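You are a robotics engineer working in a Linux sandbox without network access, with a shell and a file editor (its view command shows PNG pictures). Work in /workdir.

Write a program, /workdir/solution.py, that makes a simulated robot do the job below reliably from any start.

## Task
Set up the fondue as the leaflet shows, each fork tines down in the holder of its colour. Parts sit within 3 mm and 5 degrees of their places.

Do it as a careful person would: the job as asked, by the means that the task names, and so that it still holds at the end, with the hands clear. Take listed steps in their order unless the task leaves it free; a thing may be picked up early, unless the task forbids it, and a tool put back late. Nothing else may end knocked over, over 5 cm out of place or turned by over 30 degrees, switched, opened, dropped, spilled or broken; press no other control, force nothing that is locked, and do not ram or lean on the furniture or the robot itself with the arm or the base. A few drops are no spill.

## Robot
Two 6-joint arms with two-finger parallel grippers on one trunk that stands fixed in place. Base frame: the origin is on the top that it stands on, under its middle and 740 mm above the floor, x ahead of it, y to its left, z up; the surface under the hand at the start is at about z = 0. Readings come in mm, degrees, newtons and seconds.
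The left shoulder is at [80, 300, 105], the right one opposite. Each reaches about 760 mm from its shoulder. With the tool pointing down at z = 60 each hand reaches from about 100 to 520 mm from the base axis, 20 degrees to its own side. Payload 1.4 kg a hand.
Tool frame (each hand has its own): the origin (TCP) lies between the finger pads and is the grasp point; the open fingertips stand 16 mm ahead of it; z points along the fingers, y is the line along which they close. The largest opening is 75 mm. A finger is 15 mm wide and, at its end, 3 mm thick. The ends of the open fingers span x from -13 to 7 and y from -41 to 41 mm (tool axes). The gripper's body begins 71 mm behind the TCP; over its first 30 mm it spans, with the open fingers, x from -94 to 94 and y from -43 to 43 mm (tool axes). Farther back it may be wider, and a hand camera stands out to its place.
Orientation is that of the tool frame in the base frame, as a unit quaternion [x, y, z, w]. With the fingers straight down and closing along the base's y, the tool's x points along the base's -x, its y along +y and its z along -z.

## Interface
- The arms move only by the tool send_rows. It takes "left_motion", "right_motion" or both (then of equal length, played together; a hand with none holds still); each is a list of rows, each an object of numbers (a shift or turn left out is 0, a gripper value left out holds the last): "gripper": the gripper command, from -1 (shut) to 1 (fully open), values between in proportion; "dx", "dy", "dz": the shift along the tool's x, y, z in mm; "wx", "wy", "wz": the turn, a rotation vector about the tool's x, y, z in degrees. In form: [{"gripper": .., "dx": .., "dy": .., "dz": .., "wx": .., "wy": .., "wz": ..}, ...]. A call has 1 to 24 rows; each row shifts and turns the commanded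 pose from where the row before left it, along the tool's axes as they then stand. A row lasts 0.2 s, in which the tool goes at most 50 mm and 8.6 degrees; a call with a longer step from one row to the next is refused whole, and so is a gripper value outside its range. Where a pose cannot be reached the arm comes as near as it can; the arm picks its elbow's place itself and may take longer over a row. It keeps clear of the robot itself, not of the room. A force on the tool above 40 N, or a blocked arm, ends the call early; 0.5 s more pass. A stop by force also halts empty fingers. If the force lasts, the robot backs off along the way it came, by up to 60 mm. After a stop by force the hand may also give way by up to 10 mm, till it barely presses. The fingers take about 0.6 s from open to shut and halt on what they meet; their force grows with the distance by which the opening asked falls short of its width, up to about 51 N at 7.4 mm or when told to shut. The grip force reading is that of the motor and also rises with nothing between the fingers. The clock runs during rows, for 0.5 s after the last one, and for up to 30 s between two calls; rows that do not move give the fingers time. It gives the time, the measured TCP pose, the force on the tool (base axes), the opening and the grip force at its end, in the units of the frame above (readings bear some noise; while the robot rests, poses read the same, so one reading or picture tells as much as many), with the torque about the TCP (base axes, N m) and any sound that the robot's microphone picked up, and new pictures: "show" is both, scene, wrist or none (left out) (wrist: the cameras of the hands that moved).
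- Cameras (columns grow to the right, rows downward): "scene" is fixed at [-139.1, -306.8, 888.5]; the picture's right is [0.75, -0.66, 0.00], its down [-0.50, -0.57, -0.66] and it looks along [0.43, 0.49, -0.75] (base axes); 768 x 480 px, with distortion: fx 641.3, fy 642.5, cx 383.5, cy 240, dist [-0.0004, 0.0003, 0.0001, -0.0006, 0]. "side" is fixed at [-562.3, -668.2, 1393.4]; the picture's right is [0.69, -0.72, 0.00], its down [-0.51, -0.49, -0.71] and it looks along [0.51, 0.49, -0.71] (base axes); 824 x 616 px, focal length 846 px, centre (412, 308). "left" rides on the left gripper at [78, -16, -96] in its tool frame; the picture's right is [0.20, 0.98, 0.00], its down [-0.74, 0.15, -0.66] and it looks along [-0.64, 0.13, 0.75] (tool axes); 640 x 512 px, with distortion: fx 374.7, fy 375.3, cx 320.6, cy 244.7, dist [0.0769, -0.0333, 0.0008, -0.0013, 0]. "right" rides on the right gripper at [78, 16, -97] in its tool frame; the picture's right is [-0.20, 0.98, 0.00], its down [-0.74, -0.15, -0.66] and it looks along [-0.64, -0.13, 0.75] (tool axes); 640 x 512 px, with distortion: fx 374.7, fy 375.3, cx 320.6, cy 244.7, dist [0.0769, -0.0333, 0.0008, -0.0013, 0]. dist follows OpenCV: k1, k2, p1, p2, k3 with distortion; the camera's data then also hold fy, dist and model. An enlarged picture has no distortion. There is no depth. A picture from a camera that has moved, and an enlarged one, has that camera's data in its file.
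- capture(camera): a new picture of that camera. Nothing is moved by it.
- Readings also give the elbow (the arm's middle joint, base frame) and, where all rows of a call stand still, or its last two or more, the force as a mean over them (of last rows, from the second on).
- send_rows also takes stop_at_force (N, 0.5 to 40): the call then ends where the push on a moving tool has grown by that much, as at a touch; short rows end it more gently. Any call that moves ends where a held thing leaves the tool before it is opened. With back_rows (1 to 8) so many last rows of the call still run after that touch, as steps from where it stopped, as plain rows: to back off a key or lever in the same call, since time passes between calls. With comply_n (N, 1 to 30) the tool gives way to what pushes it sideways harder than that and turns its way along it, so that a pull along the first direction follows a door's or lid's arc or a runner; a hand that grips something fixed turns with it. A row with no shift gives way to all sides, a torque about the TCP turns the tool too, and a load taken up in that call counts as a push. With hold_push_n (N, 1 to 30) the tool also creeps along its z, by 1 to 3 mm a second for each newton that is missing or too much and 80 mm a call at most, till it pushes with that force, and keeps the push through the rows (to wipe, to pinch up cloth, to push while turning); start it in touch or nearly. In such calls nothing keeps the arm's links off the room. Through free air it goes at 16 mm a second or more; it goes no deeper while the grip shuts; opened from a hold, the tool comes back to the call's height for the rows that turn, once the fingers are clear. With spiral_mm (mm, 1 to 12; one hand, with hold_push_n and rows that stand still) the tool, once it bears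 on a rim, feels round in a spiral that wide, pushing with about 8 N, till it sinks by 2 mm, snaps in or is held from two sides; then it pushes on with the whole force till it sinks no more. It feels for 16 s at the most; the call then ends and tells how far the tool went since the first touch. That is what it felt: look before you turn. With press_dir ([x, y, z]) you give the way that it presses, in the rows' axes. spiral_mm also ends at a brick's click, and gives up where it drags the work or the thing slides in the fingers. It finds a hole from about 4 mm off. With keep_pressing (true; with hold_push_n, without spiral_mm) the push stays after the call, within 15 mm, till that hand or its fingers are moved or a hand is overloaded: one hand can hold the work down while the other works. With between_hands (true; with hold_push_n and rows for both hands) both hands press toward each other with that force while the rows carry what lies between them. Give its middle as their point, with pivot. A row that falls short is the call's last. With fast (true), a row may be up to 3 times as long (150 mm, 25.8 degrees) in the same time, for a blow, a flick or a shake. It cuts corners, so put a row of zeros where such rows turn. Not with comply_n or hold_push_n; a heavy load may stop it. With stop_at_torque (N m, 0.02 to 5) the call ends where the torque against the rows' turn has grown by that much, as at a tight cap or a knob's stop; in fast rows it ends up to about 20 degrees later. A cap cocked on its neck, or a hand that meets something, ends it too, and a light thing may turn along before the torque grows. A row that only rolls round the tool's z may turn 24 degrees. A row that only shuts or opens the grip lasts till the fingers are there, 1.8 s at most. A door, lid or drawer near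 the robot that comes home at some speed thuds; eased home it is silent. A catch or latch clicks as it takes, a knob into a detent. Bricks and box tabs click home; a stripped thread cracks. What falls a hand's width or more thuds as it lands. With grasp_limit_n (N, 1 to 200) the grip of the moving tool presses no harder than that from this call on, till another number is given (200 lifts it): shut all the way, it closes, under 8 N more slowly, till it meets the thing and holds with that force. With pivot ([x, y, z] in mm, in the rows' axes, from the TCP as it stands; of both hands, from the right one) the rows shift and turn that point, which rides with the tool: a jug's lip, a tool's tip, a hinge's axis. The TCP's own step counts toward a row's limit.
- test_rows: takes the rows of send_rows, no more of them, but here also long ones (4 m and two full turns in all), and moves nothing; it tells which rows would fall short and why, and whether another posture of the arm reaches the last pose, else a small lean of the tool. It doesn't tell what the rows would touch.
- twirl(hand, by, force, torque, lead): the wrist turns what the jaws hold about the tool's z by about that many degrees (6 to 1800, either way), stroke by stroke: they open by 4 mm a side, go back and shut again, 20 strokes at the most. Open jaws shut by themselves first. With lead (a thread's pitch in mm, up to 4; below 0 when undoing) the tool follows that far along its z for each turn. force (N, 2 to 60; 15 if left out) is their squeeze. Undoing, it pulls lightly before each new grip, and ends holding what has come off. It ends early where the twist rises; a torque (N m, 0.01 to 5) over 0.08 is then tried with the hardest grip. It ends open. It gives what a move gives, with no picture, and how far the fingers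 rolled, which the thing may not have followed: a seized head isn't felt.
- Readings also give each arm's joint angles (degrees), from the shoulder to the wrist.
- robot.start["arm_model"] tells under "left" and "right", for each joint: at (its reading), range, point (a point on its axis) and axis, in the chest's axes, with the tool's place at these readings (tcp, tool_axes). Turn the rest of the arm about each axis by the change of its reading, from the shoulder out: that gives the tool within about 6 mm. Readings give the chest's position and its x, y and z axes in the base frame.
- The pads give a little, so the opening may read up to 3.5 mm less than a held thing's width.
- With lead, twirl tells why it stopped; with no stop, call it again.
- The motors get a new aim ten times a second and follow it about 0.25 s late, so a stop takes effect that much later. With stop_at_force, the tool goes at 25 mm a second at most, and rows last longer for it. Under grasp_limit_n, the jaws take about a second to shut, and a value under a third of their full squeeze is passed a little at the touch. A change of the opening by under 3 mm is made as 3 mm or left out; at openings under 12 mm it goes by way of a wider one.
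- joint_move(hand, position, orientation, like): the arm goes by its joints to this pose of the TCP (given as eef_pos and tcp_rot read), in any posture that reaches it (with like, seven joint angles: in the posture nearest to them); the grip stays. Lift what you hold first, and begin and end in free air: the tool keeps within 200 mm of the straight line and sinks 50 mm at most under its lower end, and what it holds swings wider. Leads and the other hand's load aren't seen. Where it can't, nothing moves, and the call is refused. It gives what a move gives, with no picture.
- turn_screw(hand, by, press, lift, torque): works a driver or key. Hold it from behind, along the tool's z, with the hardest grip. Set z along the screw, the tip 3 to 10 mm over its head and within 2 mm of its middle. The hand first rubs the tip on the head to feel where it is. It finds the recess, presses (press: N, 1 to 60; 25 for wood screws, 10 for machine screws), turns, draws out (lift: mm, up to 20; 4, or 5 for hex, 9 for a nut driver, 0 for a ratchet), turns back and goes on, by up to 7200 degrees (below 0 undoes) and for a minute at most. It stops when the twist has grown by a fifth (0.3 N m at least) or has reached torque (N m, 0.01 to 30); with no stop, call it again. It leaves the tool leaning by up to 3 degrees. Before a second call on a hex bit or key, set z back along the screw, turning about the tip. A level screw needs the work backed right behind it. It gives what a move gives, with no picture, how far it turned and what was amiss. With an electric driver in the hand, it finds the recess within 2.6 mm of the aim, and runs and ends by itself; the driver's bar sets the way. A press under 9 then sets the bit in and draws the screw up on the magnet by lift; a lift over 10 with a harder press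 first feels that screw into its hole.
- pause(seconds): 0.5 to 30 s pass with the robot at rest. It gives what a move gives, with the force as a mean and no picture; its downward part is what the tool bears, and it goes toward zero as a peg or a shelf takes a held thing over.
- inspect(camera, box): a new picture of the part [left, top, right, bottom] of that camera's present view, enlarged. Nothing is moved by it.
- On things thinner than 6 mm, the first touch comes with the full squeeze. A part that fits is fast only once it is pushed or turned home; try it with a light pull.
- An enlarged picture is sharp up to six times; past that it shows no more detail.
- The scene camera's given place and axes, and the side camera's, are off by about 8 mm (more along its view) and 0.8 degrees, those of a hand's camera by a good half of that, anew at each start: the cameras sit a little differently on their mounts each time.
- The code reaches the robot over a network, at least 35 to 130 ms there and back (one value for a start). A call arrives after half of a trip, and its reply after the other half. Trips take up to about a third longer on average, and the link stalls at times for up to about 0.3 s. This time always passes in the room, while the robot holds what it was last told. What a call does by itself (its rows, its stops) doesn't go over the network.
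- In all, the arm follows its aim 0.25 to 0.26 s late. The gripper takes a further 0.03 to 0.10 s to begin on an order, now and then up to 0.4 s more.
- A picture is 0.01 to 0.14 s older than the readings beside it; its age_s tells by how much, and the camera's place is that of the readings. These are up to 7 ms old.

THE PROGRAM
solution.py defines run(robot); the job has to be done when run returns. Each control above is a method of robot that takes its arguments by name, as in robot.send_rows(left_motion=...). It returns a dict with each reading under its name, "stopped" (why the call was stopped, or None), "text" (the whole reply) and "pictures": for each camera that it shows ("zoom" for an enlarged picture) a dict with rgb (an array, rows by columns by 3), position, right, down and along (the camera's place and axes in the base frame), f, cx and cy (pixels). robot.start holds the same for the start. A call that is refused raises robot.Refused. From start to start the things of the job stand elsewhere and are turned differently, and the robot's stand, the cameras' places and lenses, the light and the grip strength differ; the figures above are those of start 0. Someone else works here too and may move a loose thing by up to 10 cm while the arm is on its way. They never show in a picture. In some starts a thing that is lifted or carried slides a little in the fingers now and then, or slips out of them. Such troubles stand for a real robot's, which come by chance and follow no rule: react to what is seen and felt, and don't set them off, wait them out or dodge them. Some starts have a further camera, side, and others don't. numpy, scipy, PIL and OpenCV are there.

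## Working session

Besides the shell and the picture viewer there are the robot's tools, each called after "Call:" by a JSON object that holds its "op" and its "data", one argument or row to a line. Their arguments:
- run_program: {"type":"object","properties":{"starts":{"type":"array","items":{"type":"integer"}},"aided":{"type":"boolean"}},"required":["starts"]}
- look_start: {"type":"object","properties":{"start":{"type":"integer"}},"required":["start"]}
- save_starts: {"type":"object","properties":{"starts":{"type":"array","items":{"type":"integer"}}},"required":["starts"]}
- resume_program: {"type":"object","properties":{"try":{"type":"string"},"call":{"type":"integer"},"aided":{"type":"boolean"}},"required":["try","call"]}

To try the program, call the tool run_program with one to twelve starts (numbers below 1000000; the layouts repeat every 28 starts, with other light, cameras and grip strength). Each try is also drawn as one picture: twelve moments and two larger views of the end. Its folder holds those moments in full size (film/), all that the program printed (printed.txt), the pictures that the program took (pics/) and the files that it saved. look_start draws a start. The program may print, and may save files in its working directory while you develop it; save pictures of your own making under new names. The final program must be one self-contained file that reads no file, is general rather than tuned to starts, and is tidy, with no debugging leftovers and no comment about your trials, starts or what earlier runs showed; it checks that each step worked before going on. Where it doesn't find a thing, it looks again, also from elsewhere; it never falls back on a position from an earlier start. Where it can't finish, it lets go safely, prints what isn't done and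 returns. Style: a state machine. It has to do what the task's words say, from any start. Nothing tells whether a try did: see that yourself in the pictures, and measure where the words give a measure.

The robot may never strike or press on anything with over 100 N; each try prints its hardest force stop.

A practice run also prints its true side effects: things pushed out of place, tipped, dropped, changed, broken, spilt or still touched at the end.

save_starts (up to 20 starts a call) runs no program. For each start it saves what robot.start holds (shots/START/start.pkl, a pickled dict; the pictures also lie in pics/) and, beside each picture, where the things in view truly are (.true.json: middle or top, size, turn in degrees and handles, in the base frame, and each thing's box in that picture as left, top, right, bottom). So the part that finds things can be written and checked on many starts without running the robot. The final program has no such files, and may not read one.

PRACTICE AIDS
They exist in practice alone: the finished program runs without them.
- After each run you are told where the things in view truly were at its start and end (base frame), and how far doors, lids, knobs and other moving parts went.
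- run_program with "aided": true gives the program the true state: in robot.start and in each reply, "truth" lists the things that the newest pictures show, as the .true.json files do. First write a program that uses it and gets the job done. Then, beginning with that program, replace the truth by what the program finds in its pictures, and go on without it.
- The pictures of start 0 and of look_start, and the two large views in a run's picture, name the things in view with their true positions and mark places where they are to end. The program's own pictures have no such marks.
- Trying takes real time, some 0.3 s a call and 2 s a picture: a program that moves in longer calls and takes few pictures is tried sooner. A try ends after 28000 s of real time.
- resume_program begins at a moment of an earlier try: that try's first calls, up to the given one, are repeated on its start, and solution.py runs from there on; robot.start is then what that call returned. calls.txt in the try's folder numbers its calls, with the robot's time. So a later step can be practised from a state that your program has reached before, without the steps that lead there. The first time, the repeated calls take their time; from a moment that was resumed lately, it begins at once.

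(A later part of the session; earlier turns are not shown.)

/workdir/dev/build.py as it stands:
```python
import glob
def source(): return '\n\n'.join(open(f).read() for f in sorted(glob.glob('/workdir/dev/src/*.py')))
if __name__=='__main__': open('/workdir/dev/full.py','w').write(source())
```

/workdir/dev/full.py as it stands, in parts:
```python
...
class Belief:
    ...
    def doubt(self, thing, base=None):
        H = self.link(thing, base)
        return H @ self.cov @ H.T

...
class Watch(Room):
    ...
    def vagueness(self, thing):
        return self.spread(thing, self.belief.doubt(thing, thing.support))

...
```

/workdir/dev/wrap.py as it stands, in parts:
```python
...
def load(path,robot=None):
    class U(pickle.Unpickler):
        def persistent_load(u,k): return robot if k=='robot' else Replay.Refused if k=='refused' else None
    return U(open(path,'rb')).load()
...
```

Call:
{"op": "run_program", "data": {
  "starts": [300,301,302,303,304,305,306,307,308,309,310,311],
  "aided": false
}}

```text
start 300: the program ran to its end; ended at 1216 s after 761 calls; force stops 0; side effects: none; picture: runs/019_start300/film.png
truly, at the start (base frame, mm): fondue slate middle [397.0, 227.0, 34.0], turned -90.0 degrees; blue fondue fork middle [400.0, -21.0, 15.0], turned 8.0 degrees; yellow fondue fork middle [329.0, -31.0, 15.0], turned 8.0 degrees; green fondue fork middle [436.0, -16.0, 15.0], turned 8.0 degrees; white fondue fork middle [364.0, -26.0, 15.0], turned 8.0 degrees; fondue burner middle [303.0, 392.0, 16.0], turned -59.0 degrees; flame ring middle [178.0, 454.0, 6.0], turned 96.0 degrees; pot stand middle [468.0, 441.0, 36.0], turned -88.0 degrees; fondue pot middle [552.0, -53.0, 28.0], turned -90.0 degrees; splash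 guard middle [499.0, -183.0, 12.0], turned 177.0 degrees; fondue lid middle [181.0, -22.0, 15.0], turned 54.0 degrees; fork rest middle [384.0, -30.0, 6.0], turned -82.0 degrees; leaflet middle [644.0, 232.0, 133.0], turned -109.0 degrees; crank nut middle [186.0, -406.0, 125.0], turned -90.0 degrees; leaflet middle [394.0, -496.0, 133.0], turned -109.0 degrees; bridge bar middle [186.0, -406.0, 93.0], turned -90.0 degrees
truly, at the end (base frame, mm): fondue slate middle [397.0, 227.0, 34.0], turned -90.0 degrees; blue fondue fork middle [400.0, -21.0, 15.0], turned 8.0 degrees; yellow fondue fork middle [329.0, -31.0, 15.0], turned 8.0 degrees; green fondue fork middle [436.0, -16.0, 15.0], turned 8.0 degrees; white fondue fork middle [364.0, -26.0, 15.0], turned 8.0 degrees; fondue burner middle [397.0, 252.0, 30.0], turned -105.0 degrees; flame ring middle [397.0, 252.0, 43.0], turned 0.0 degrees; pot stand middle [468.0, 441.0, 36.0], turned -88.0 degrees; fondue pot middle [552.0, -53.0, 28.0], turned -90.0 degrees; splash guard middle [499.0, -183.0, 12.0], turned 177.0 degrees; fondue lid middle [181.0, -22.0, 15.0], turned 54.0 degrees; crank nut middle [186.0, -406.0, 125.0], turned -90.0 degrees; bridge bar middle [186.0, -406.0, 93.0], turned -90.0 degrees; mill crank middle [146.0, -406.0, 121.0], turned -180.0 degrees; leaflet middle [394.0, -496.0, 133.0], turned -109.0 degrees; coffee mill middle [186.0, -406.0, 63.0], turned -90.0 degrees
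Setback in check: the flame ring is not to be seen in its place
Setback in check: the flame ring is not to be seen in its place
Setback in pick: stopped in row 7 (left hand): the held thing left the tool; the commanded pose is now the measured one
Setback in check: the flame ring is not to be seen in its place
Setback in check: the flame ring is not to be seen in its place
Setback in check: the flame ring is not to be seen in its place
Setback in check: the flame ring is not to be seen in its place
Setback in check: the right arm does not follow
Setback in check: the flame ring is not to be seen in its place
Setback in check: the flame ring is not to be seen in its place
Not done: flame ring, stand, pot, splash guard, lid, blue fork, yellow fork, green fork, white fork

start 301: the program ran to its end; ended at 1613 s after 961 calls; force stops 0; side effects: none; picture: runs/019_start301/film.png
truly, at the start (base frame, mm): fondue slate middle [369.0, 206.0, 34.0], turned 22.0 degrees; blue fondue fork middle [458.0, -11.0, 15.0], turned 6.0 degrees; yellow fondue fork middle [386.0, -19.0, 15.0], turned 6.0 degrees; green fondue fork middle [493.0, -7.0, 15.0], turned 6.0 degrees; white fondue fork middle [422.0, -15.0, 15.0], turned 6.0 degrees; fondue burner middle [295.0, 386.0, 16.0], turned -41.0 degrees; flame ring middle [265.0, 493.0, 6.0], turned -135.0 degrees; pot stand middle [502.0, 428.0, 36.0], turned -61.0 degrees; fondue pot middle [602.0, -53.0, 28.0], turned -90.0 degrees; splash guard middle [541.0, -186.0, 12.0], turned -93.0 degrees; fondue lid middle [364.0, -163.0, 15.0], turned -63.0 degrees; new cone middle [288.0, -286.0, 17.0], turned -90.0 degrees; crank nut middle [236.0, -406.0, 125.0], turned -90.0 degrees; bridge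 bar middle [236.0, -406.0, 93.0], turned -90.0 degrees; leaflet middle [447.0, -496.0, 133.0], turned -110.0 degrees; coffee mill middle [236.0, -406.0, 63.0], turned -90.0 degrees
truly, at the end (base frame, mm): fondue slate middle [369.0, 206.0, 34.0], turned 22.0 degrees; blue fondue fork middle [458.0, -11.0, 15.0], turned 6.0 degrees; yellow fondue fork middle [386.0, -19.0, 15.0], turned 6.0 degrees; green fondue fork middle [493.0, -7.0, 15.0], turned 6.0 degrees; white fondue fork middle [422.0, -15.0, 15.0], turned 6.0 degrees; fondue burner middle [347.0, 196.0, 30.0], turned -91.0 degrees; flame ring middle [347.0, 196.0, 43.0], turned -23.0 degrees; pot stand middle [502.0, 428.0, 36.0], turned -61.0 degrees; fondue pot middle [602.0, -53.0, 28.0], turned -90.0 degrees; splash guard middle [541.0, -186.0, 12.0], turned -93.0 degrees; fondue lid middle [364.0, -163.0, 15.0], turned -63.0 degrees; crank nut middle [236.0, -406.0, 125.0], turned -90.0 degrees; mill crank middle [196.0, -406.0, 121.0], turned -180.0 degrees; bridge bar middle [236.0, -406.0, 93.0], turned -90.0 degrees; coffee mill middle [236.0, -406.0, 63.0], turned -90.0 degrees; new cone middle [288.0, -286.0, 17.0], turned -90.0 degrees
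Setback in check: the flame ring is not to be seen in its place
Setback in check: the flame ring is not to be seen in its place
Setback in check: the flame ring is not to be seen in its place
Setback in check: the flame ring is not to be seen in its place
Setback in check: the flame ring is not to be seen in its place
Setback in check: the flame ring is not to be seen in its place
Setback in check: the flame ring is not to be seen in its place
Setback in check: the flame ring is not to be seen in its place
Setback in check: the flame ring is not to be seen in its place
Setback in check: the flame ring is not to be seen in its place
Not done: flame ring, stand, pot, splash guard, lid, blue fork, yellow fork, green fork, white fork

start 302: the program ran to its end; ended at 1490 s after 887 calls; force stops 0; side effects: none; picture: runs/019_start302/film.png
truly, at the start (base frame, mm): fondue slate middle [312.0, 213.0, 34.0], turned 21.0 degrees; blue fondue fork middle [404.0, -6.0, 15.0], turned 5.0 degrees; yellow fondue fork middle [333.0, -12.0, 15.0], turned 5.0 degrees; green fondue fork middle [440.0, -3.0, 15.0], turned 5.0 degrees; white fondue fork middle [369.0, -9.0, 15.0], turned 5.0 degrees; fondue burner middle [294.0, 384.0, 16.0], turned -92.0 degrees; flame ring middle [207.0, 433.0, 6.0], turned -34.0 degrees; pot stand middle [488.0, 432.0, 36.0], turned -80.0 degrees; fondue pot middle [552.0, -53.0, 28.0], turned -90.0 degrees; splash guard middle [476.0, -184.0, 12.0], turned -84.0 degrees; fondue lid middle [251.0, -137.0, 15.0], turned 107.0 degrees; new cone middle [238.0, -286.0, 17.0], turned -90.0 degrees; fork rest middle [388.0, -14.0, 6.0], turned -85.0 degrees; leaflet middle [644.0, 232.0, 133.0], turned -109.0 degrees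; crank nut middle [186.0, -406.0, 125.0], turned -90.0 degrees; bridge bar middle [186.0, -406.0, 93.0], turned -90.0 degrees
truly, at the end (base frame, mm): fondue slate middle [312.0, 213.0, 34.0], turned 21.0 degrees; blue fondue fork middle [404.0, -6.0, 15.0], turned 5.0 degrees; yellow fondue fork middle [333.0, -12.0, 15.0], turned 5.0 degrees; green fondue fork middle [440.0, -3.0, 15.0], turned 5.0 degrees; white fondue fork middle [369.0, -9.0, 15.0], turned 5.0 degrees; fondue burner middle [289.0, 204.0, 30.0], turned -85.0 degrees; flame ring middle [289.0, 205.0, 43.0], turned -114.0 degrees; pot stand middle [488.0, 432.0, 36.0], turned -80.0 degrees; fondue pot middle [552.0, -53.0, 28.0], turned -90.0 degrees; splash guard middle [476.0, -184.0, 12.0], turned -84.0 degrees; fondue lid middle [251.0, -137.0, 15.0], turned 107.0 degrees; crank nut middle [186.0, -406.0, 125.0], turned -90.0 degrees; bridge bar middle [186.0, -406.0, 93.0], turned -90.0 degrees; mill crank middle [146.0, -406.0, 121.0], turned -180.0 degrees; leaflet middle [394.0, -496.0, 133.0], turned -109.0 degrees; coffee mill middle [186.0, -406.0, 63.0], turned -90.0 degrees
Setback in place: the right arm does not follow
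Setback in place: the right arm does not follow
Setback in check: the flame ring is not to be seen in its place
Setback in check: the flame ring is not to be seen in its place
Setback in check: the flame ring is not to be seen in its place
Setback in check: the flame ring is not to be seen in its place
Setback in check: the flame ring is not to be seen in its place
Setback in check: the flame ring is not to be seen in its place
Setback in check: the flame ring is not to be seen in its place
Setback in check: the flame ring is not to be seen in its place
Not done: flame ring, stand, pot, splash guard, lid, blue fork, yellow fork, green fork, white fork

start 303: the program ran to its end; ended at 1563 s after 997 calls; force stops 0; side effects: none; picture: runs/019_start303/film.png
truly, at the start (base frame, mm): fondue slate middle [397.0, 227.0, 34.0], turned -90.0 degrees; blue fondue fork middle [398.0, 7.0, 15.0], turned 4.0 degrees; yellow fondue fork middle [326.0, 2.0, 15.0], turned 4.0 degrees; green fondue fork middle [434.0, 9.0, 15.0], turned 4.0 degrees; white fondue fork middle [362.0, 4.0, 15.0], turned 4.0 degrees; fondue burner middle [246.0, 214.0, 16.0], turned -172.0 degrees; flame ring middle [279.0, 525.0, 6.0], turned -65.0 degrees; pot stand middle [419.0, 435.0, 36.0], turned -76.0 degrees; fondue pot middle [552.0, -53.0, 28.0], turned -90.0 degrees; splash guard middle [343.0, -178.0, 12.0], turned -78.0 degrees; fondue lid middle [133.0, 7.0, 15.0], turned 123.0 degrees; new cone middle [238.0, -286.0, 17.0], turned -90.0 degrees; leaflet middle [644.0, 232.0, 133.0], turned -109.0 degrees; fork rest middle [382.0, -1.0, 6.0], turned -86.0 degrees; crank nut middle [186.0, -406.0, 125.0], turned -90.0 degrees; leaflet middle [394.0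, -496.0, 133.0], turned -109.0 degrees
truly, at the end (base frame, mm): fondue slate middle [397.0, 227.0, 34.0], turned -90.0 degrees; blue fondue fork middle [398.0, 7.0, 15.0], turned 4.0 degrees; yellow fondue fork middle [326.0, 2.0, 15.0], turned 4.0 degrees; green fondue fork middle [434.0, 9.0, 15.0], turned 4.0 degrees; white fondue fork middle [362.0, 4.0, 15.0], turned 4.0 degrees; fondue burner middle [396.0, 253.0, 30.0], turned -98.0 degrees; flame ring middle [215.0, 140.0, 6.0], turned 76.0 degrees; pot stand middle [419.0, 435.0, 36.0], turned -76.0 degrees; fondue pot middle [552.0, -53.0, 28.0], turned -90.0 degrees; splash guard middle [343.0, -178.0, 12.0], turned -78.0 degrees; fondue lid middle [133.0, 7.0, 15.0], turned 123.0 degrees; crank nut middle [186.0, -406.0, 125.0], turned -90.0 degrees; bridge bar middle [186.0, -406.0, 93.0], turned -90.0 degrees; mill crank middle [146.0, -406.0, 121.0], turned -180.0 degrees; leaflet middle [394.0, -496.0, 133.0], turned -109.0 degrees; coffee mill middle [186.0, -406.0, 63.0], turned -90.0 degrees
Setback in check: the flame ring is not to be seen in its place
Setback in check: the flame ring is not to be seen in its place
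Setback in check: the flame ring is not to be seen in its place
Setback in check: the flame ring is not to be seen in its place
Setback in check: the flame ring is not to be seen in its place
Setback in check: the flame ring is not to be seen in its place
Setback in check: the flame ring is not to be seen in its place
Setback in check: the flame ring is not to be seen in its place
Setback in check: the flame ring is not to be seen in its place
Setback in place: the right arm does not follow
Not done: flame ring, stand, pot, splash guard, lid, blue fork, yellow fork, green fork, white fork

start 304: the program ran to its end; ended at 1600 s after 978 calls; force stops 0; side effects: none; picture: runs/019_start304/film.png
truly, at the start (base frame, mm): fondue slate middle [380.0, 204.0, 34.0], turned 91.0 degrees; blue fondue fork middle [442.0, -4.0, 15.0], turned 8.0 degrees; yellow fondue fork middle [371.0, -14.0, 15.0], turned 8.0 degrees; green fondue fork middle [478.0, 1.0, 15.0], turned 8.0 degrees; white fondue fork middle [406.0, -9.0, 15.0], turned 8.0 degrees; fondue burner middle [264.0, 372.0, 16.0], turned 49.0 degrees; flame ring middle [309.0, 470.0, 6.0], turned 48.0 degrees; pot stand middle [528.0, 430.0, 36.0], turned -90.0 degrees; fondue pot middle [602.0, -53.0, 28.0], turned -90.0 degrees; splash guard middle [529.0, -180.0, 12.0], turned -87.0 degrees; fondue lid middle [225.0, -61.0, 15.0], turned 21.0 degrees; new cone middle [288.0, -286.0, 17.0], turned -90.0 degrees; crank nut middle [236.0, -406.0, 125.0], turned -90.0 degrees; bridge bar middle [236.0, -406.0, 93.0], turned -90.0 degrees; leaflet middle [449.0, -497.0, 133.0], turned -110.0 degrees; coffee mill middle [236.0, -406.0, 63.0], turned -90.0 degrees
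truly, at the end (base frame, mm): fondue slate middle [380.0, 204.0, 34.0], turned 91.0 degrees; blue fondue fork middle [442.0, -4.0, 15.0], turned 8.0 degrees; yellow fondue fork middle [371.0, -14.0, 15.0], turned 8.0 degrees; green fondue fork middle [478.0, 1.0, 15.0], turned 8.0 degrees; white fondue fork middle [406.0, -9.0, 15.0], turned 8.0 degrees; fondue burner middle [381.0, 179.0, 30.0], turned -115.0 degrees; flame ring middle [381.0, 179.0, 43.0], turned -44.0 degrees; pot stand middle [528.0, 430.0, 36.0], turned -90.0 degrees; fondue pot middle [602.0, -53.0, 28.0], turned -90.0 degrees; splash guard middle [529.0, -180.0, 12.0], turned -87.0 degrees; fondue lid middle [225.0, -61.0, 15.0], turned 21.0 degrees; crank nut middle [236.0, -406.0, 125.0], turned -90.0 degrees; mill crank middle [196.0, -406.0, 121.0], turned -180.0 degrees; bridge bar middle [236.0, -406.0, 93.0], turned -90.0 degrees; coffee mill middle [236.0, -406.0, 63.0], turned -90.0 degrees; new cone middle [288.0, -286.0, 17.0], turned -90.0 degrees
Setback in check: the flame ring is not to be seen in its place
Setback in check: the flame ring is not to be seen in its place
Setback in check: the flame ring is not to be seen in its place
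Setback in check: the flame ring is not to be seen in its place
Setback in check: the flame ring is not to be seen in its place
Setback in place: the right arm does not follow
Setback in check: the flame ring is not to be seen in its place
Setback in check: the flame ring is not to be seen in its place
Setback in check: the flame ring is not to be seen in its place
Setback in check: the flame ring is not to be seen in its place
Not done: flame ring, stand, pot, splash guard, lid, blue fork, yellow fork, green fork, white fork

start 305: the program ran to its end; ended at 1579 s after 973 calls; force stops 0; side effects: none; picture: runs/019_start305/film.png
truly, at the start (base frame, mm): fondue slate middle [387.0, 184.0, 34.0], turned 0.0 degrees; blue fondue fork middle [461.0, 5.0, 15.0], turned 4.0 degrees; yellow fondue fork middle [389.0, 0.0, 15.0], turned 4.0 degrees; green fondue fork middle [497.0, 8.0, 15.0], turned 4.0 degrees; white fondue fork middle [425.0, 2.0, 15.0], turned 4.0 degrees; fondue burner middle [311.0, 434.0, 16.0], turned 138.0 degrees; flame ring middle [279.0, 325.0, 6.0], turned -142.0 degrees; pot stand middle [517.0, 385.0, 36.0], turned -99.0 degrees; fondue pot middle [602.0, -53.0, 28.0], turned -90.0 degrees; splash guard middle [443.0, -170.0, 12.0], turned -26.0 degrees; fondue lid middle [281.0, -157.0, 15.0], turned 115.0 degrees; new cone middle [288.0, -286.0, 17.0], turned -90.0 degrees; bridge bar middle [236.0, -406.0, 93.0], turned -90.0 degrees; leaflet middle [448.0, -496.0, 133.0], turned -110.0 degrees; coffee mill middle [236.0, -406.0, 63.0], turned -90.0 degrees; mill crank middle [196.0, -406.0, 121.0], turned -180.0 degrees
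truly, at the end (base frame, mm): fondue slate middle [387.0, 184.0, 34.0], turned 0.0 degrees; blue fondue fork middle [461.0, 5.0, 15.0], turned 4.0 degrees; yellow fondue fork middle [389.0, 0.0, 15.0], turned 4.0 degrees; green fondue fork middle [497.0, 8.0, 15.0], turned 4.0 degrees; white fondue fork middle [425.0, 2.0, 15.0], turned 4.0 degrees; fondue burner middle [362.0, 184.0, 30.0], turned 49.0 degrees; flame ring middle [363.0, 184.0, 43.0], turned 45.0 degrees; pot stand middle [517.0, 385.0, 36.0], turned -99.0 degrees; fondue pot middle [602.0, -53.0, 28.0], turned -90.0 degrees; splash guard middle [443.0, -170.0, 12.0], turned -26.0 degrees; fondue lid middle [281.0, -157.0, 15.0], turned 115.0 degrees; mill crank middle [196.0, -406.0, 121.0], turned -180.0 degrees; bridge bar middle [236.0, -406.0, 93.0], turned -90.0 degrees; coffee mill middle [236.0, -406.0, 63.0], turned -90.0 degrees; new cone middle [288.0, -286.0, 17.0], turned -90.0 degrees; leaflet middle [448.0, -496.0, 133.0], turned -110.0 degrees
Setback in check: the flame ring is not to be seen in its place
Setback in check: the flame ring is not to be seen in its place
Setback in check: the flame ring is not to be seen in its place
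Setback in check: the flame ring is not to be seen in its place
Setback in check: the flame ring is not to be seen in its place
Setback in check: the flame ring is not to be seen in its place
Setback in check: the flame ring is not to be seen in its place
Setback in check: the flame ring is not to be seen in its place
Setback in check: the flame ring is not to be seen in its place
Setback in check: the flame ring is not to be seen in its place
Not done: flame ring, stand, pot, splash guard, lid, blue fork, yellow fork, green fork, white fork

start 306: the program ran to its end; ended at 1320 s after 812 calls; force stops 0; side effects: none; picture: runs/019_start306/film.png
truly, at the start (base frame, mm): fondue slate middle [366.0, 216.0, 34.0], turned -17.0 degrees; blue fondue fork middle [453.0, -2.0, 15.0], turned -4.0 degrees; yellow fondue fork middle [381.0, 3.0, 15.0], turned -4.0 degrees; green fondue fork middle [489.0, -5.0, 15.0], turned -4.0 degrees; white fondue fork middle [417.0, 0.0, 15.0], turned -4.0 degrees; fondue burner middle [386.0, 521.0, 16.0], turned 20.0 degrees; flame ring middle [396.0, 413.0, 6.0], turned 66.0 degrees; pot stand middle [537.0, 427.0, 36.0], turned -70.0 degrees; fondue pot middle [598.0, -54.0, 28.0], turned -89.0 degrees; splash guard middle [504.0, -191.0, 12.0], turned -94.0 degrees; fondue lid middle [240.0, -29.0, 15.0], turned -137.0 degrees; new cone middle [288.0, -286.0, 17.0], turned -90.0 degrees; crank nut middle [236.0, -406.0, 125.0], turned -90.0 degrees; bridge bar middle [236.0, -406.0, 93.0], turned -90.0 degrees; leaflet middle [447.0, -496.0, 133.0], turned -110.0 degrees; coffee mill middle [236.0, -406.0, 63.0], turned -90.0 degrees
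truly, at the end (base frame, mm): fondue slate middle [366.0, 216.0, 34.0], turned -17.0 degrees; blue fondue fork middle [453.0, -2.0, 15.0], turned -4.0 degrees; yellow fondue fork middle [381.0, 3.0, 15.0], turned -4.0 degrees; green fondue fork middle [489.0, -5.0, 15.0], turned -4.0 degrees; white fondue fork middle [417.0, 0.0, 15.0], turned -4.0 degrees; fondue burner middle [343.0, 224.0, 30.0], turned 178.0 degrees; flame ring middle [344.0, 224.0, 43.0], turned 28.0 degrees; pot stand middle [537.0, 427.0, 36.0], turned -70.0 degrees; splash guard middle [504.0, -191.0, 12.0], turned -94.0 degrees; fondue lid middle [240.0, -29.0, 15.0], turned -137.0 degrees; crank nut middle [236.0, -406.0, 125.0], turned -90.0 degrees; mill crank middle [196.0, -406.0, 121.0], turned -180.0 degrees; bridge bar middle [236.0, -406.0, 93.0], turned -90.0 degrees; coffee mill middle [236.0, -406.0, 63.0], turned -90.0 degrees; new cone middle [288.0, -286.0, 17.0], turned -90.0 degrees; leaflet middle [447.0, -496.0, 133.0], turned -110.0 degrees
Setback in check: the flame ring is not to be seen in its place
Setback in check: the flame ring is not to be seen in its place
Setback in pick: stopped in row 7 (left hand): the held thing left the tool; the commanded pose is now the measured one
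Setback in check: the flame ring is not to be seen in its place
Setback in check: the flame ring is not to be seen in its place
Setback in check: the flame ring is not to be seen in its place
Setback in check: the flame ring is not to be seen in its place
Setback in check: the flame ring is not to be seen in its place
Setback in check: the flame ring is not to be seen in its place
Setback in check: the flame ring is not to be seen in its place
Not done: flame ring, stand, pot, splash guard, lid, blue fork, yellow fork, green fork, white fork

start 307: the program ran to its end; ended at 1490 s after 926 calls; force stops 0; side effects: none; picture: runs/019_start307/film.png
truly, at the start (base frame, mm): fondue slate middle [447.0, 227.0, 34.0], turned -90.0 degrees; blue fondue fork middle [382.0, -4.0, 15.0], turned -5.0 degrees; yellow fondue fork middle [311.0, 3.0, 15.0], turned -5.0 degrees; green fondue fork middle [418.0, -7.0, 15.0], turned -5.0 degrees; white fondue fork middle [347.0, 0.0, 15.0], turned -5.0 degrees; fondue burner middle [274.0, 180.0, 16.0], turned 96.0 degrees; flame ring middle [256.0, 310.0, 6.0], turned 91.0 degrees; pot stand middle [423.0, 441.0, 36.0], turned -81.0 degrees; fondue pot middle [602.0, -53.0, 28.0], turned -90.0 degrees; splash guard middle [502.0, -184.0, 12.0], turned -95.0 degrees; fondue lid middle [240.0, -136.0, 15.0], turned -9.0 degrees; new cone middle [288.0, -286.0, 17.0], turned -90.0 degrees; crank nut middle [236.0, -406.0, 125.0], turned -90.0 degrees; bridge bar middle [236.0, -406.0, 93.0], turned -90.0 degrees; leaflet middle [447.0, -497.0, 133.0], turned -110.0 degrees; coffee mill middle [236.0, -406.0, 63.0], turned -90.0 degrees
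truly, at the end (base frame, mm): fondue slate middle [447.0, 227.0, 34.0], turned -90.0 degrees; blue fondue fork middle [382.0, -4.0, 15.0], turned -5.0 degrees; yellow fondue fork middle [311.0, 3.0, 15.0], turned -5.0 degrees; green fondue fork middle [418.0, -7.0, 15.0], turned -5.0 degrees; white fondue fork middle [347.0, 0.0, 15.0], turned -5.0 degrees; fondue burner middle [447.0, 252.0, 30.0], turned 154.0 degrees; flame ring middle [469.0, 252.0, 39.0], turned 0.0 degrees; pot stand middle [423.0, 441.0, 36.0], turned -81.0 degrees; fondue pot middle [602.0, -53.0, 28.0], turned -90.0 degrees; splash guard middle [502.0, -184.0, 12.0], turned -95.0 degrees; fondue lid middle [240.0, -136.0, 15.0], turned -9.0 degrees; crank nut middle [236.0, -406.0, 125.0], turned -90.0 degrees; mill crank middle [196.0, -406.0, 121.0], turned -180.0 degrees; bridge bar middle [236.0, -406.0, 93.0], turned -90.0 degrees; coffee mill middle [236.0, -406.0, 63.0], turned -90.0 degrees; new cone middle [288.0, -286.0, 17.0], turned -90.0 degrees
Setback in check: the flame ring is not to be seen in its place
Setback in check: the flame ring is not to be seen in its place
Setback in check: the flame ring is not to be seen in its place
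Setback in check: the flame ring is not to be seen in its place
Setback in check: the flame ring is not to be seen in its place
Setback in check: the flame ring is not to be seen in its place
Setback in check: the flame ring is not to be seen in its place
Setback in check: the flame ring is not to be seen in its place
Setback in check: the flame ring is not to be seen in its place
Setback in pick: stopped in row 7 (left hand): the held thing left the tool; the commanded pose is now the measured one
Not done: flame ring, stand, pot, splash guard, lid, blue fork, yellow fork, green fork, white fork

start 308: the program ran to its end; ended at 1599 s after 1029 calls; force stops 0; side effects: none; picture: runs/019_start308/film.png
truly, at the start (base frame, mm): fondue slate middle [423.0, 213.0, 34.0], turned -94.0 degrees; blue fondue fork middle [449.0, -1.0, 15.0], turned 2.0 degrees; yellow fondue fork middle [377.0, -3.0, 15.0], turned 2.0 degrees; green fondue fork middle [485.0, 0.0, 15.0], turned 2.0 degrees; white fondue fork middle [413.0, -2.0, 15.0], turned 2.0 degrees; fondue burner middle [271.0, 310.0, 16.0], turned -168.0 degrees; flame ring middle [287.0, 451.0, 6.0], turned 90.0 degrees; pot stand middle [493.0, 435.0, 36.0], turned -92.0 degrees; fondue pot middle [602.0, -53.0, 28.0], turned -90.0 degrees; splash guard middle [508.0, -186.0, 12.0], turned -91.0 degrees; fondue lid middle [287.0, -15.0, 15.0], turned 153.0 degrees; new cone middle [288.0, -286.0, 17.0], turned -90.0 degrees; crank nut middle [236.0, -406.0, 125.0], turned -90.0 degrees; bridge bar middle [236.0, -406.0, 93.0], turned -90.0 degrees; leaflet middle [448.0, -497.0, 133.0], turned -110.0 degrees; coffee mill middle [236.0, -406.0, 63.0], turned -90.0 degrees
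truly, at the end (base frame, mm): fondue slate middle [423.0, 213.0, 34.0], turned -94.0 degrees; blue fondue fork middle [449.0, -1.0, 15.0], turned 2.0 degrees; yellow fondue fork middle [377.0, -3.0, 15.0], turned 2.0 degrees; green fondue fork middle [485.0, 0.0, 15.0], turned 2.0 degrees; white fondue fork middle [413.0, -2.0, 15.0], turned 2.0 degrees; fondue burner middle [426.0, 238.0, 30.0], turned 153.0 degrees; flame ring middle [426.0, 238.0, 43.0], turned 86.0 degrees; pot stand middle [493.0, 435.0, 36.0], turned -92.0 degrees; fondue pot middle [602.0, -53.0, 28.0], turned -90.0 degrees; splash guard middle [508.0, -186.0, 12.0], turned -91.0 degrees; fondue lid middle [287.0, -15.0, 15.0], turned 153.0 degrees; crank nut middle [236.0, -406.0, 125.0], turned -90.0 degrees; mill crank middle [196.0, -406.0, 121.0], turned -180.0 degrees; bridge bar middle [236.0, -406.0, 93.0], turned -90.0 degrees; coffee mill middle [236.0, -406.0, 63.0], turned -90.0 degrees; new cone middle [288.0, -286.0, 17.0], turned -90.0 degrees
Setback in check: the flame ring is not to be seen in its place
Setback in check: the flame ring is not to be seen in its place
Setback in check: the flame ring is not to be seen in its place
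Setback in check: the flame ring is not to be seen in its place
Setback in check: the flame ring is not to be seen in its place
Setback in check: the flame ring is not to be seen in its place
Setback in check: the flame ring is not to be seen in its place
Setback in check: the flame ring is not to be seen in its place
Setback in check: the flame ring is not to be seen in its place
Setback in check: the flame ring is not to be seen in its place
Not done: flame ring, stand, pot, splash guard, lid, blue fork, yellow fork, green fork, white fork

start 309: the program ran to its end; ended at 1284 s after 798 calls; force stops 0; side effects: none; picture: runs/019_start309/film.png
truly, at the start (base frame, mm): fondue slate middle [359.0, 401.0, 34.0], turned -164.0 degrees; blue fondue fork middle [448.0, 199.0, 15.0], turned 0.0 degrees; yellow fondue fork middle [376.0, 199.0, 15.0], turned 0.0 degrees; green fondue fork middle [484.0, 199.0, 15.0], turned 0.0 degrees; white fondue fork middle [412.0, 199.0, 15.0], turned 0.0 degrees; fondue burner middle [289.0, 599.0, 16.0], turned -119.0 degrees; flame ring middle [381.0, 589.0, 6.0], turned -56.0 degrees; pot stand middle [537.0, 627.0, 36.0], turned -70.0 degrees; fondue pot middle [602.0, 147.0, 28.0], turned -90.0 degrees; splash guard middle [533.0, 16.0, 12.0], turned -90.0 degrees; fondue lid middle [257.0, 167.0, 15.0], turned -99.0 degrees; crank nut middle [236.0, -206.0, 125.0], turned -90.0 degrees; bridge bar middle [236.0, -206.0, 93.0], turned -90.0 degrees; leaflet middle [444.0, -296.0, 133.0], turned -109.0 degrees; mill crank middle [196.0, -206.0, 121.0], turned -180.0 degrees; coffee mill middle [236.0, -206.0, 63.0], turned -90.0 degrees
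truly, at the end (base frame, mm): fondue slate middle [359.0, 401.0, 34.0], turned -164.0 degrees; blue fondue fork middle [448.0, 199.0, 15.0], turned 0.0 degrees; yellow fondue fork middle [376.0, 199.0, 15.0], turned 0.0 degrees; green fondue fork middle [484.0, 199.0, 15.0], turned 0.0 degrees; white fondue fork middle [412.0, 199.0, 15.0], turned 0.0 degrees; fondue burner middle [384.0, 408.0, 30.0], turned -177.0 degrees; flame ring middle [384.0, 408.0, 43.0], turned -29.0 degrees; pot stand middle [537.0, 627.0, 36.0], turned -70.0 degrees; fondue pot middle [602.0, 147.0, 28.0], turned -90.0 degrees; splash guard middle [533.0, 16.0, 12.0], turned -90.0 degrees; fondue lid middle [257.0, 167.0, 15.0], turned -99.0 degrees; crank nut middle [239.0, -207.0, 125.0], turned -89.0 degrees; mill crank middle [199.0, -211.0, 121.0], turned -174.0 degrees; bridge bar middle [239.0, -207.0, 93.0], turned -90.0 degrees; leaflet middle [444.0, -296.0, 133.0], turned -109.0 degrees; coffee mill middle [239.0, -207.0, 63.0], turned -90.0 degrees
Setback in check: the flame ring is not to be seen in its place
Setback in check: stopped in row 6 (right hand): the arm was blocked (upper arm on something outside); the commanded pose is now the measured one
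Setback in check: the flame ring is not to be seen in its place
Setback in check: the flame ring is not to be seen in its place
Setback in check: the flame ring is not to be seen in its place
Setback in check: the flame ring is not to be seen in its place
Setback in place: the flame ring does not go down
Setback in place: stopped in row 9 (right hand): the arm was blocked (upper arm on something outside); the commanded pose is now the measured one
Setback in check: the flame ring is not to be seen in its place
Setback in check: the flame ring is not to be seen in its place
Not done: flame ring, stand, pot, splash guard, lid, blue fork, yellow fork, green fork, white fork

start 310: the program ran to its end; ended at 1433 s after 890 calls; force stops 0; side effects: none; picture: runs/019_start310/film.png
truly, at the start (base frame, mm): fondue slate middle [316.0, 226.0, 34.0], turned 9.0 degrees; blue fondue fork middle [453.0, -18.0, 15.0], turned -8.0 degrees; yellow fondue fork middle [381.0, -8.0, 15.0], turned -8.0 degrees; green fondue fork middle [488.0, -23.0, 15.0], turned -8.0 degrees; white fondue fork middle [417.0, -13.0, 15.0], turned -8.0 degrees; fondue burner middle [348.0, 506.0, 16.0], turned -87.0 degrees; flame ring middle [342.0, 409.0, 6.0], turned 108.0 degrees; pot stand middle [531.0, 418.0, 36.0], turned -71.0 degrees; fondue pot middle [601.0, -62.0, 28.0], turned -90.0 degrees; splash guard middle [516.0, -191.0, 12.0], turned -93.0 degrees; fondue lid middle [230.0, -63.0, 15.0], turned -64.0 degrees; new cone middle [288.0, -286.0, 17.0], turned -90.0 degrees; crank nut middle [236.0, -406.0, 125.0], turned -90.0 degrees; bridge bar middle [236.0, -406.0, 93.0], turned -90.0 degrees; leaflet middle [446.0, -496.0, 133.0], turned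 -109.0 degrees; coffee mill middle [236.0, -406.0, 63.0], turned -90.0 degrees
truly, at the end (base frame, mm): fondue slate middle [316.0, 226.0, 34.0], turned 9.0 degrees; blue fondue fork middle [453.0, -18.0, 15.0], turned -8.0 degrees; yellow fondue fork middle [381.0, -8.0, 15.0], turned -8.0 degrees; green fondue fork middle [488.0, -23.0, 15.0], turned -8.0 degrees; white fondue fork middle [417.0, -13.0, 15.0], turned -8.0 degrees; fondue burner middle [292.0, 221.0, 30.0], turned -154.0 degrees; flame ring middle [292.0, 221.0, 43.0], turned 99.0 degrees; pot stand middle [531.0, 418.0, 36.0], turned -71.0 degrees; fondue pot middle [601.0, -62.0, 28.0], turned -90.0 degrees; splash guard middle [516.0, -191.0, 12.0], turned -93.0 degrees; fondue lid middle [230.0, -63.0, 15.0], turned -64.0 degrees; crank nut middle [236.0, -406.0, 125.0], turned -90.0 degrees; mill crank middle [196.0, -406.0, 121.0], turned -180.0 degrees; bridge bar middle [236.0, -406.0, 93.0], turned -90.0 degrees; coffee mill middle [236.0, -406.0, 63.0], turned -90.0 degrees; new cone middle [288.0, -286.0, 17.0], turned -90.0 degrees
Setback in check: the flame ring is not to be seen in its place
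Setback in check: the flame ring is not to be seen in its place
Setback in check: the flame ring is not to be seen in its place
Setback in check: the flame ring is not to be seen in its place
Setback in check: the flame ring is not to be seen in its place
Setback in check: the flame ring is not to be seen in its place
Setback in check: the flame ring is not to be seen in its place
Setback in check: the flame ring is not to be seen in its place
Setback in place: the right arm does not follow
Setback in check: the flame ring is not to be seen in its place
Not done: flame ring, stand, pot, splash guard, lid, blue fork, yellow fork, green fork, white fork

start 311: the program ran to its end; ended at 1534 s after 934 calls; force stops 0; side effects: none; picture: runs/019_start311/film.png
truly, at the start (base frame, mm): fondue slate middle [447.0, 227.0, 34.0], turned -90.0 degrees; blue fondue fork middle [370.0, -9.0, 15.0], turned 5.0 degrees; yellow fondue fork middle [299.0, -14.0, 15.0], turned 5.0 degrees; green fondue fork middle [406.0, -6.0, 15.0], turned 5.0 degrees; white fondue fork middle [335.0, -11.0, 15.0], turned 5.0 degrees; fondue burner middle [289.0, 264.0, 16.0], turned 47.0 degrees; flame ring middle [331.0, 412.0, 6.0], turned -74.0 degrees; pot stand middle [461.0, 460.0, 36.0], turned -85.0 degrees; fondue pot middle [589.0, -56.0, 28.0], turned -92.0 degrees; splash guard middle [538.0, -191.0, 12.0], turned -93.0 degrees; fondue lid middle [349.0, -189.0, 15.0], turned 60.0 degrees; new cone middle [288.0, -286.0, 17.0], turned -90.0 degrees; crank nut middle [236.0, -406.0, 125.0], turned -90.0 degrees; bridge bar middle [236.0, -406.0, 93.0], turned -90.0 degrees; leaflet middle [445.0, -496.0, 133.0], turned -109.0 degrees; coffee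 mill middle [236.0, -406.0, 63.0], turned -90.0 degrees
truly, at the end (base frame, mm): fondue slate middle [447.0, 227.0, 34.0], turned -90.0 degrees; blue fondue fork middle [370.0, -9.0, 15.0], turned 5.0 degrees; yellow fondue fork middle [299.0, -14.0, 15.0], turned 5.0 degrees; green fondue fork middle [406.0, -6.0, 15.0], turned 5.0 degrees; white fondue fork middle [335.0, -11.0, 15.0], turned 5.0 degrees; fondue burner middle [447.0, 252.0, 30.0], turned -58.0 degrees; flame ring middle [448.0, 252.0, 43.0], turned -90.0 degrees; pot stand middle [461.0, 460.0, 36.0], turned -85.0 degrees; fondue pot middle [589.0, -56.0, 28.0], turned -92.0 degrees; splash guard middle [538.0, -191.0, 12.0], turned -93.0 degrees; fondue lid middle [349.0, -189.0, 15.0], turned 60.0 degrees; crank nut middle [236.0, -406.0, 125.0], turned -90.0 degrees; mill crank middle [196.0, -406.0, 121.0], turned -180.0 degrees; bridge bar middle [236.0, -406.0, 93.0], turned -90.0 degrees; coffee mill middle [236.0, -406.0, 63.0], turned -90.0 degrees; new cone middle [288.0, -286.0, 17.0], turned -90.0 degrees
Setback in pick: the burner is not where it was
Setback in check: the flame ring is not to be seen in its place
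Setback in check: the flame ring is not to be seen in its place
Setback in check: the flame ring is not to be seen in its place
Setback in check: the flame ring is not to be seen in its place
Setback in check: the flame ring is not to be seen in its place
Setback in check: the flame ring is not to be seen in its place
Setback in check: the flame ring is not to be seen in its place
Setback in check: the flame ring is not to be seen in its place
Setback in check: the flame ring is not to be seen in its place
Setback in check: the flame ring is not to be seen in its place
Not done: flame ring, stand, pot, splash guard, lid, blue fork, yellow fork, green fork, white fork
```

```bash
cd /workdir/dev; python - <<'E'
from wrap import *
import glob
for p in sorted(glob.glob('/workdir/runs/016_start101/snap/*_check.pkl'))[:6]:
    J=load(p); t=J.thing; print(t.name,'%.2f'%J.vagueness(t),'spin doubt vs support %.1f vs slate %.1f'%(np.sqrt(J.belief.doubt(t,t.support)[5,5]),np.sqrt(J.belief.doubt(t,J.slate)[5,5])))
E
cd ../runs/019_start302; ls; head -c 1500 calls.txt; grep -n -i -E "blocked|stopp" ../019_start309/calls.txt | cut -c1-300
```

```text
burner 0.48 spin doubt vs support 18.9 vs slate 18.9
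flame ring 11.21 spin doubt vs support 18.7 vs slate 0.4
stand 0.50 spin doubt vs support 0.2 vs slate 0.2
pot 0.71 spin doubt vs support 0.4 vs slate 0.4
splash guard 1.09 spin doubt vs support 12.3 vs slate 12.3
lid 0.35 spin doubt vs support 22.2 vs slate 18.7
calls.txt
film
film.png
pics
printed.txt
solution.py
1 2.2 s send_rows
2 4.2 s send_rows
3 5.7 s send_rows
4 6.9 s send_rows
5 8.0 s pause
6 8.1 s capture
7 9.8 s send_rows
8 10.9 s pause
9 11.1 s capture
10 12.5 s send_rows
11 13.7 s pause
12 13.8 s capture
13 15.4 s send_rows
14 16.7 s send_rows
15 17.8 s pause
16 17.9 s capture
17 19.4 s send_rows
18 20.7 s pause
19 20.8 s capture
20 22.3 s send_rows
21 23.4 s pause
22 23.5 s capture
23 29.1 s send_rows
24 29.9 s send_rows
25 31.0 s pause
26 31.1 s capture
27 36.8 s send_rows
28 37.9 s pause
29 38.0 s capture
30 45.9 s send_rows
31 46.8 s send_rows
32 52.2 s send_rows
33 54.5 s send_rows
34 55.6 s pause
35 55.7 s capture
36 62.6 s send_rows
37 64.8 s send_rows
38 70.3 s send_rows
39 72.1 s send_rows
40 73.2 s pause
41 73.3 s capture
42 77.4 s send_rows
43 83.1 s send_rows
44 85.9 s send_rows
45 87.0 s pause
46 87.1 s capture
47 88.8 s send_rows
48 89.7 s send_rows
49 90.5 s send_rows
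50 91.3 s send_rows
51 92.4 s pause
52 92.5 s capture
53 94.4 s send_rows
54 95.2 s send_rows
55 96.0 s send_rows
56 96.9 s send_rows
57 98.0 s pause
58 98.1 s capture
59 99.2 s send_rows
60 100.0 s send_rows
61 100.8 s send_rows
62 101.7 s send_rows
63 103.3 s send_rows
64 105.5 s send_rows
65 106.6 s pause
66 106.7 s capture
67 111.1 s send_rows
68 112.2 s pause
69 112.3 s capture
70 113.7 s send_rows
71 114.5 s send_rows
72 115.3 s send_rows
73 116.5 s pause
74 116.6 s capture
75 117.7 s send_rows
76 118.5 s send_rows
77 119.4 s send_rows
78 120.2 s send_rows
79 121.0 s send_rows
80 121.8 s s
```

```bash
cd /workdir; wc -l dev/src/*.py; ls runs | tail -30
```

```text
   230 dev/src/a_geom.py
   117 dev/src/b_shapes.py
    85 dev/src/c_belief.py
   211 dev/src/d_see.py
    82 dev/src/e_find.py
   251 dev/src/f_arm.py
    93 dev/src/g_things.py
   226 dev/src/h_room.py
   237 dev/src/i_watch.py
   154 dev/src/j_plan.py
   343 dev/src/k_job.py
  2029 total
016_start80
016_start83
016_start84
016_start88
016_start93
016_start97
018_start107
018_start109
018_start110
018_start111
018_start113
018_start114
018_start115
018_start117
018_start119
018_start122
018_start78
018_start80
019_start300
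019_start301
019_start302
019_start303
019_start304
019_start305
019_start306
019_start307
019_start308
019_start309
019_start310
019_start311
```

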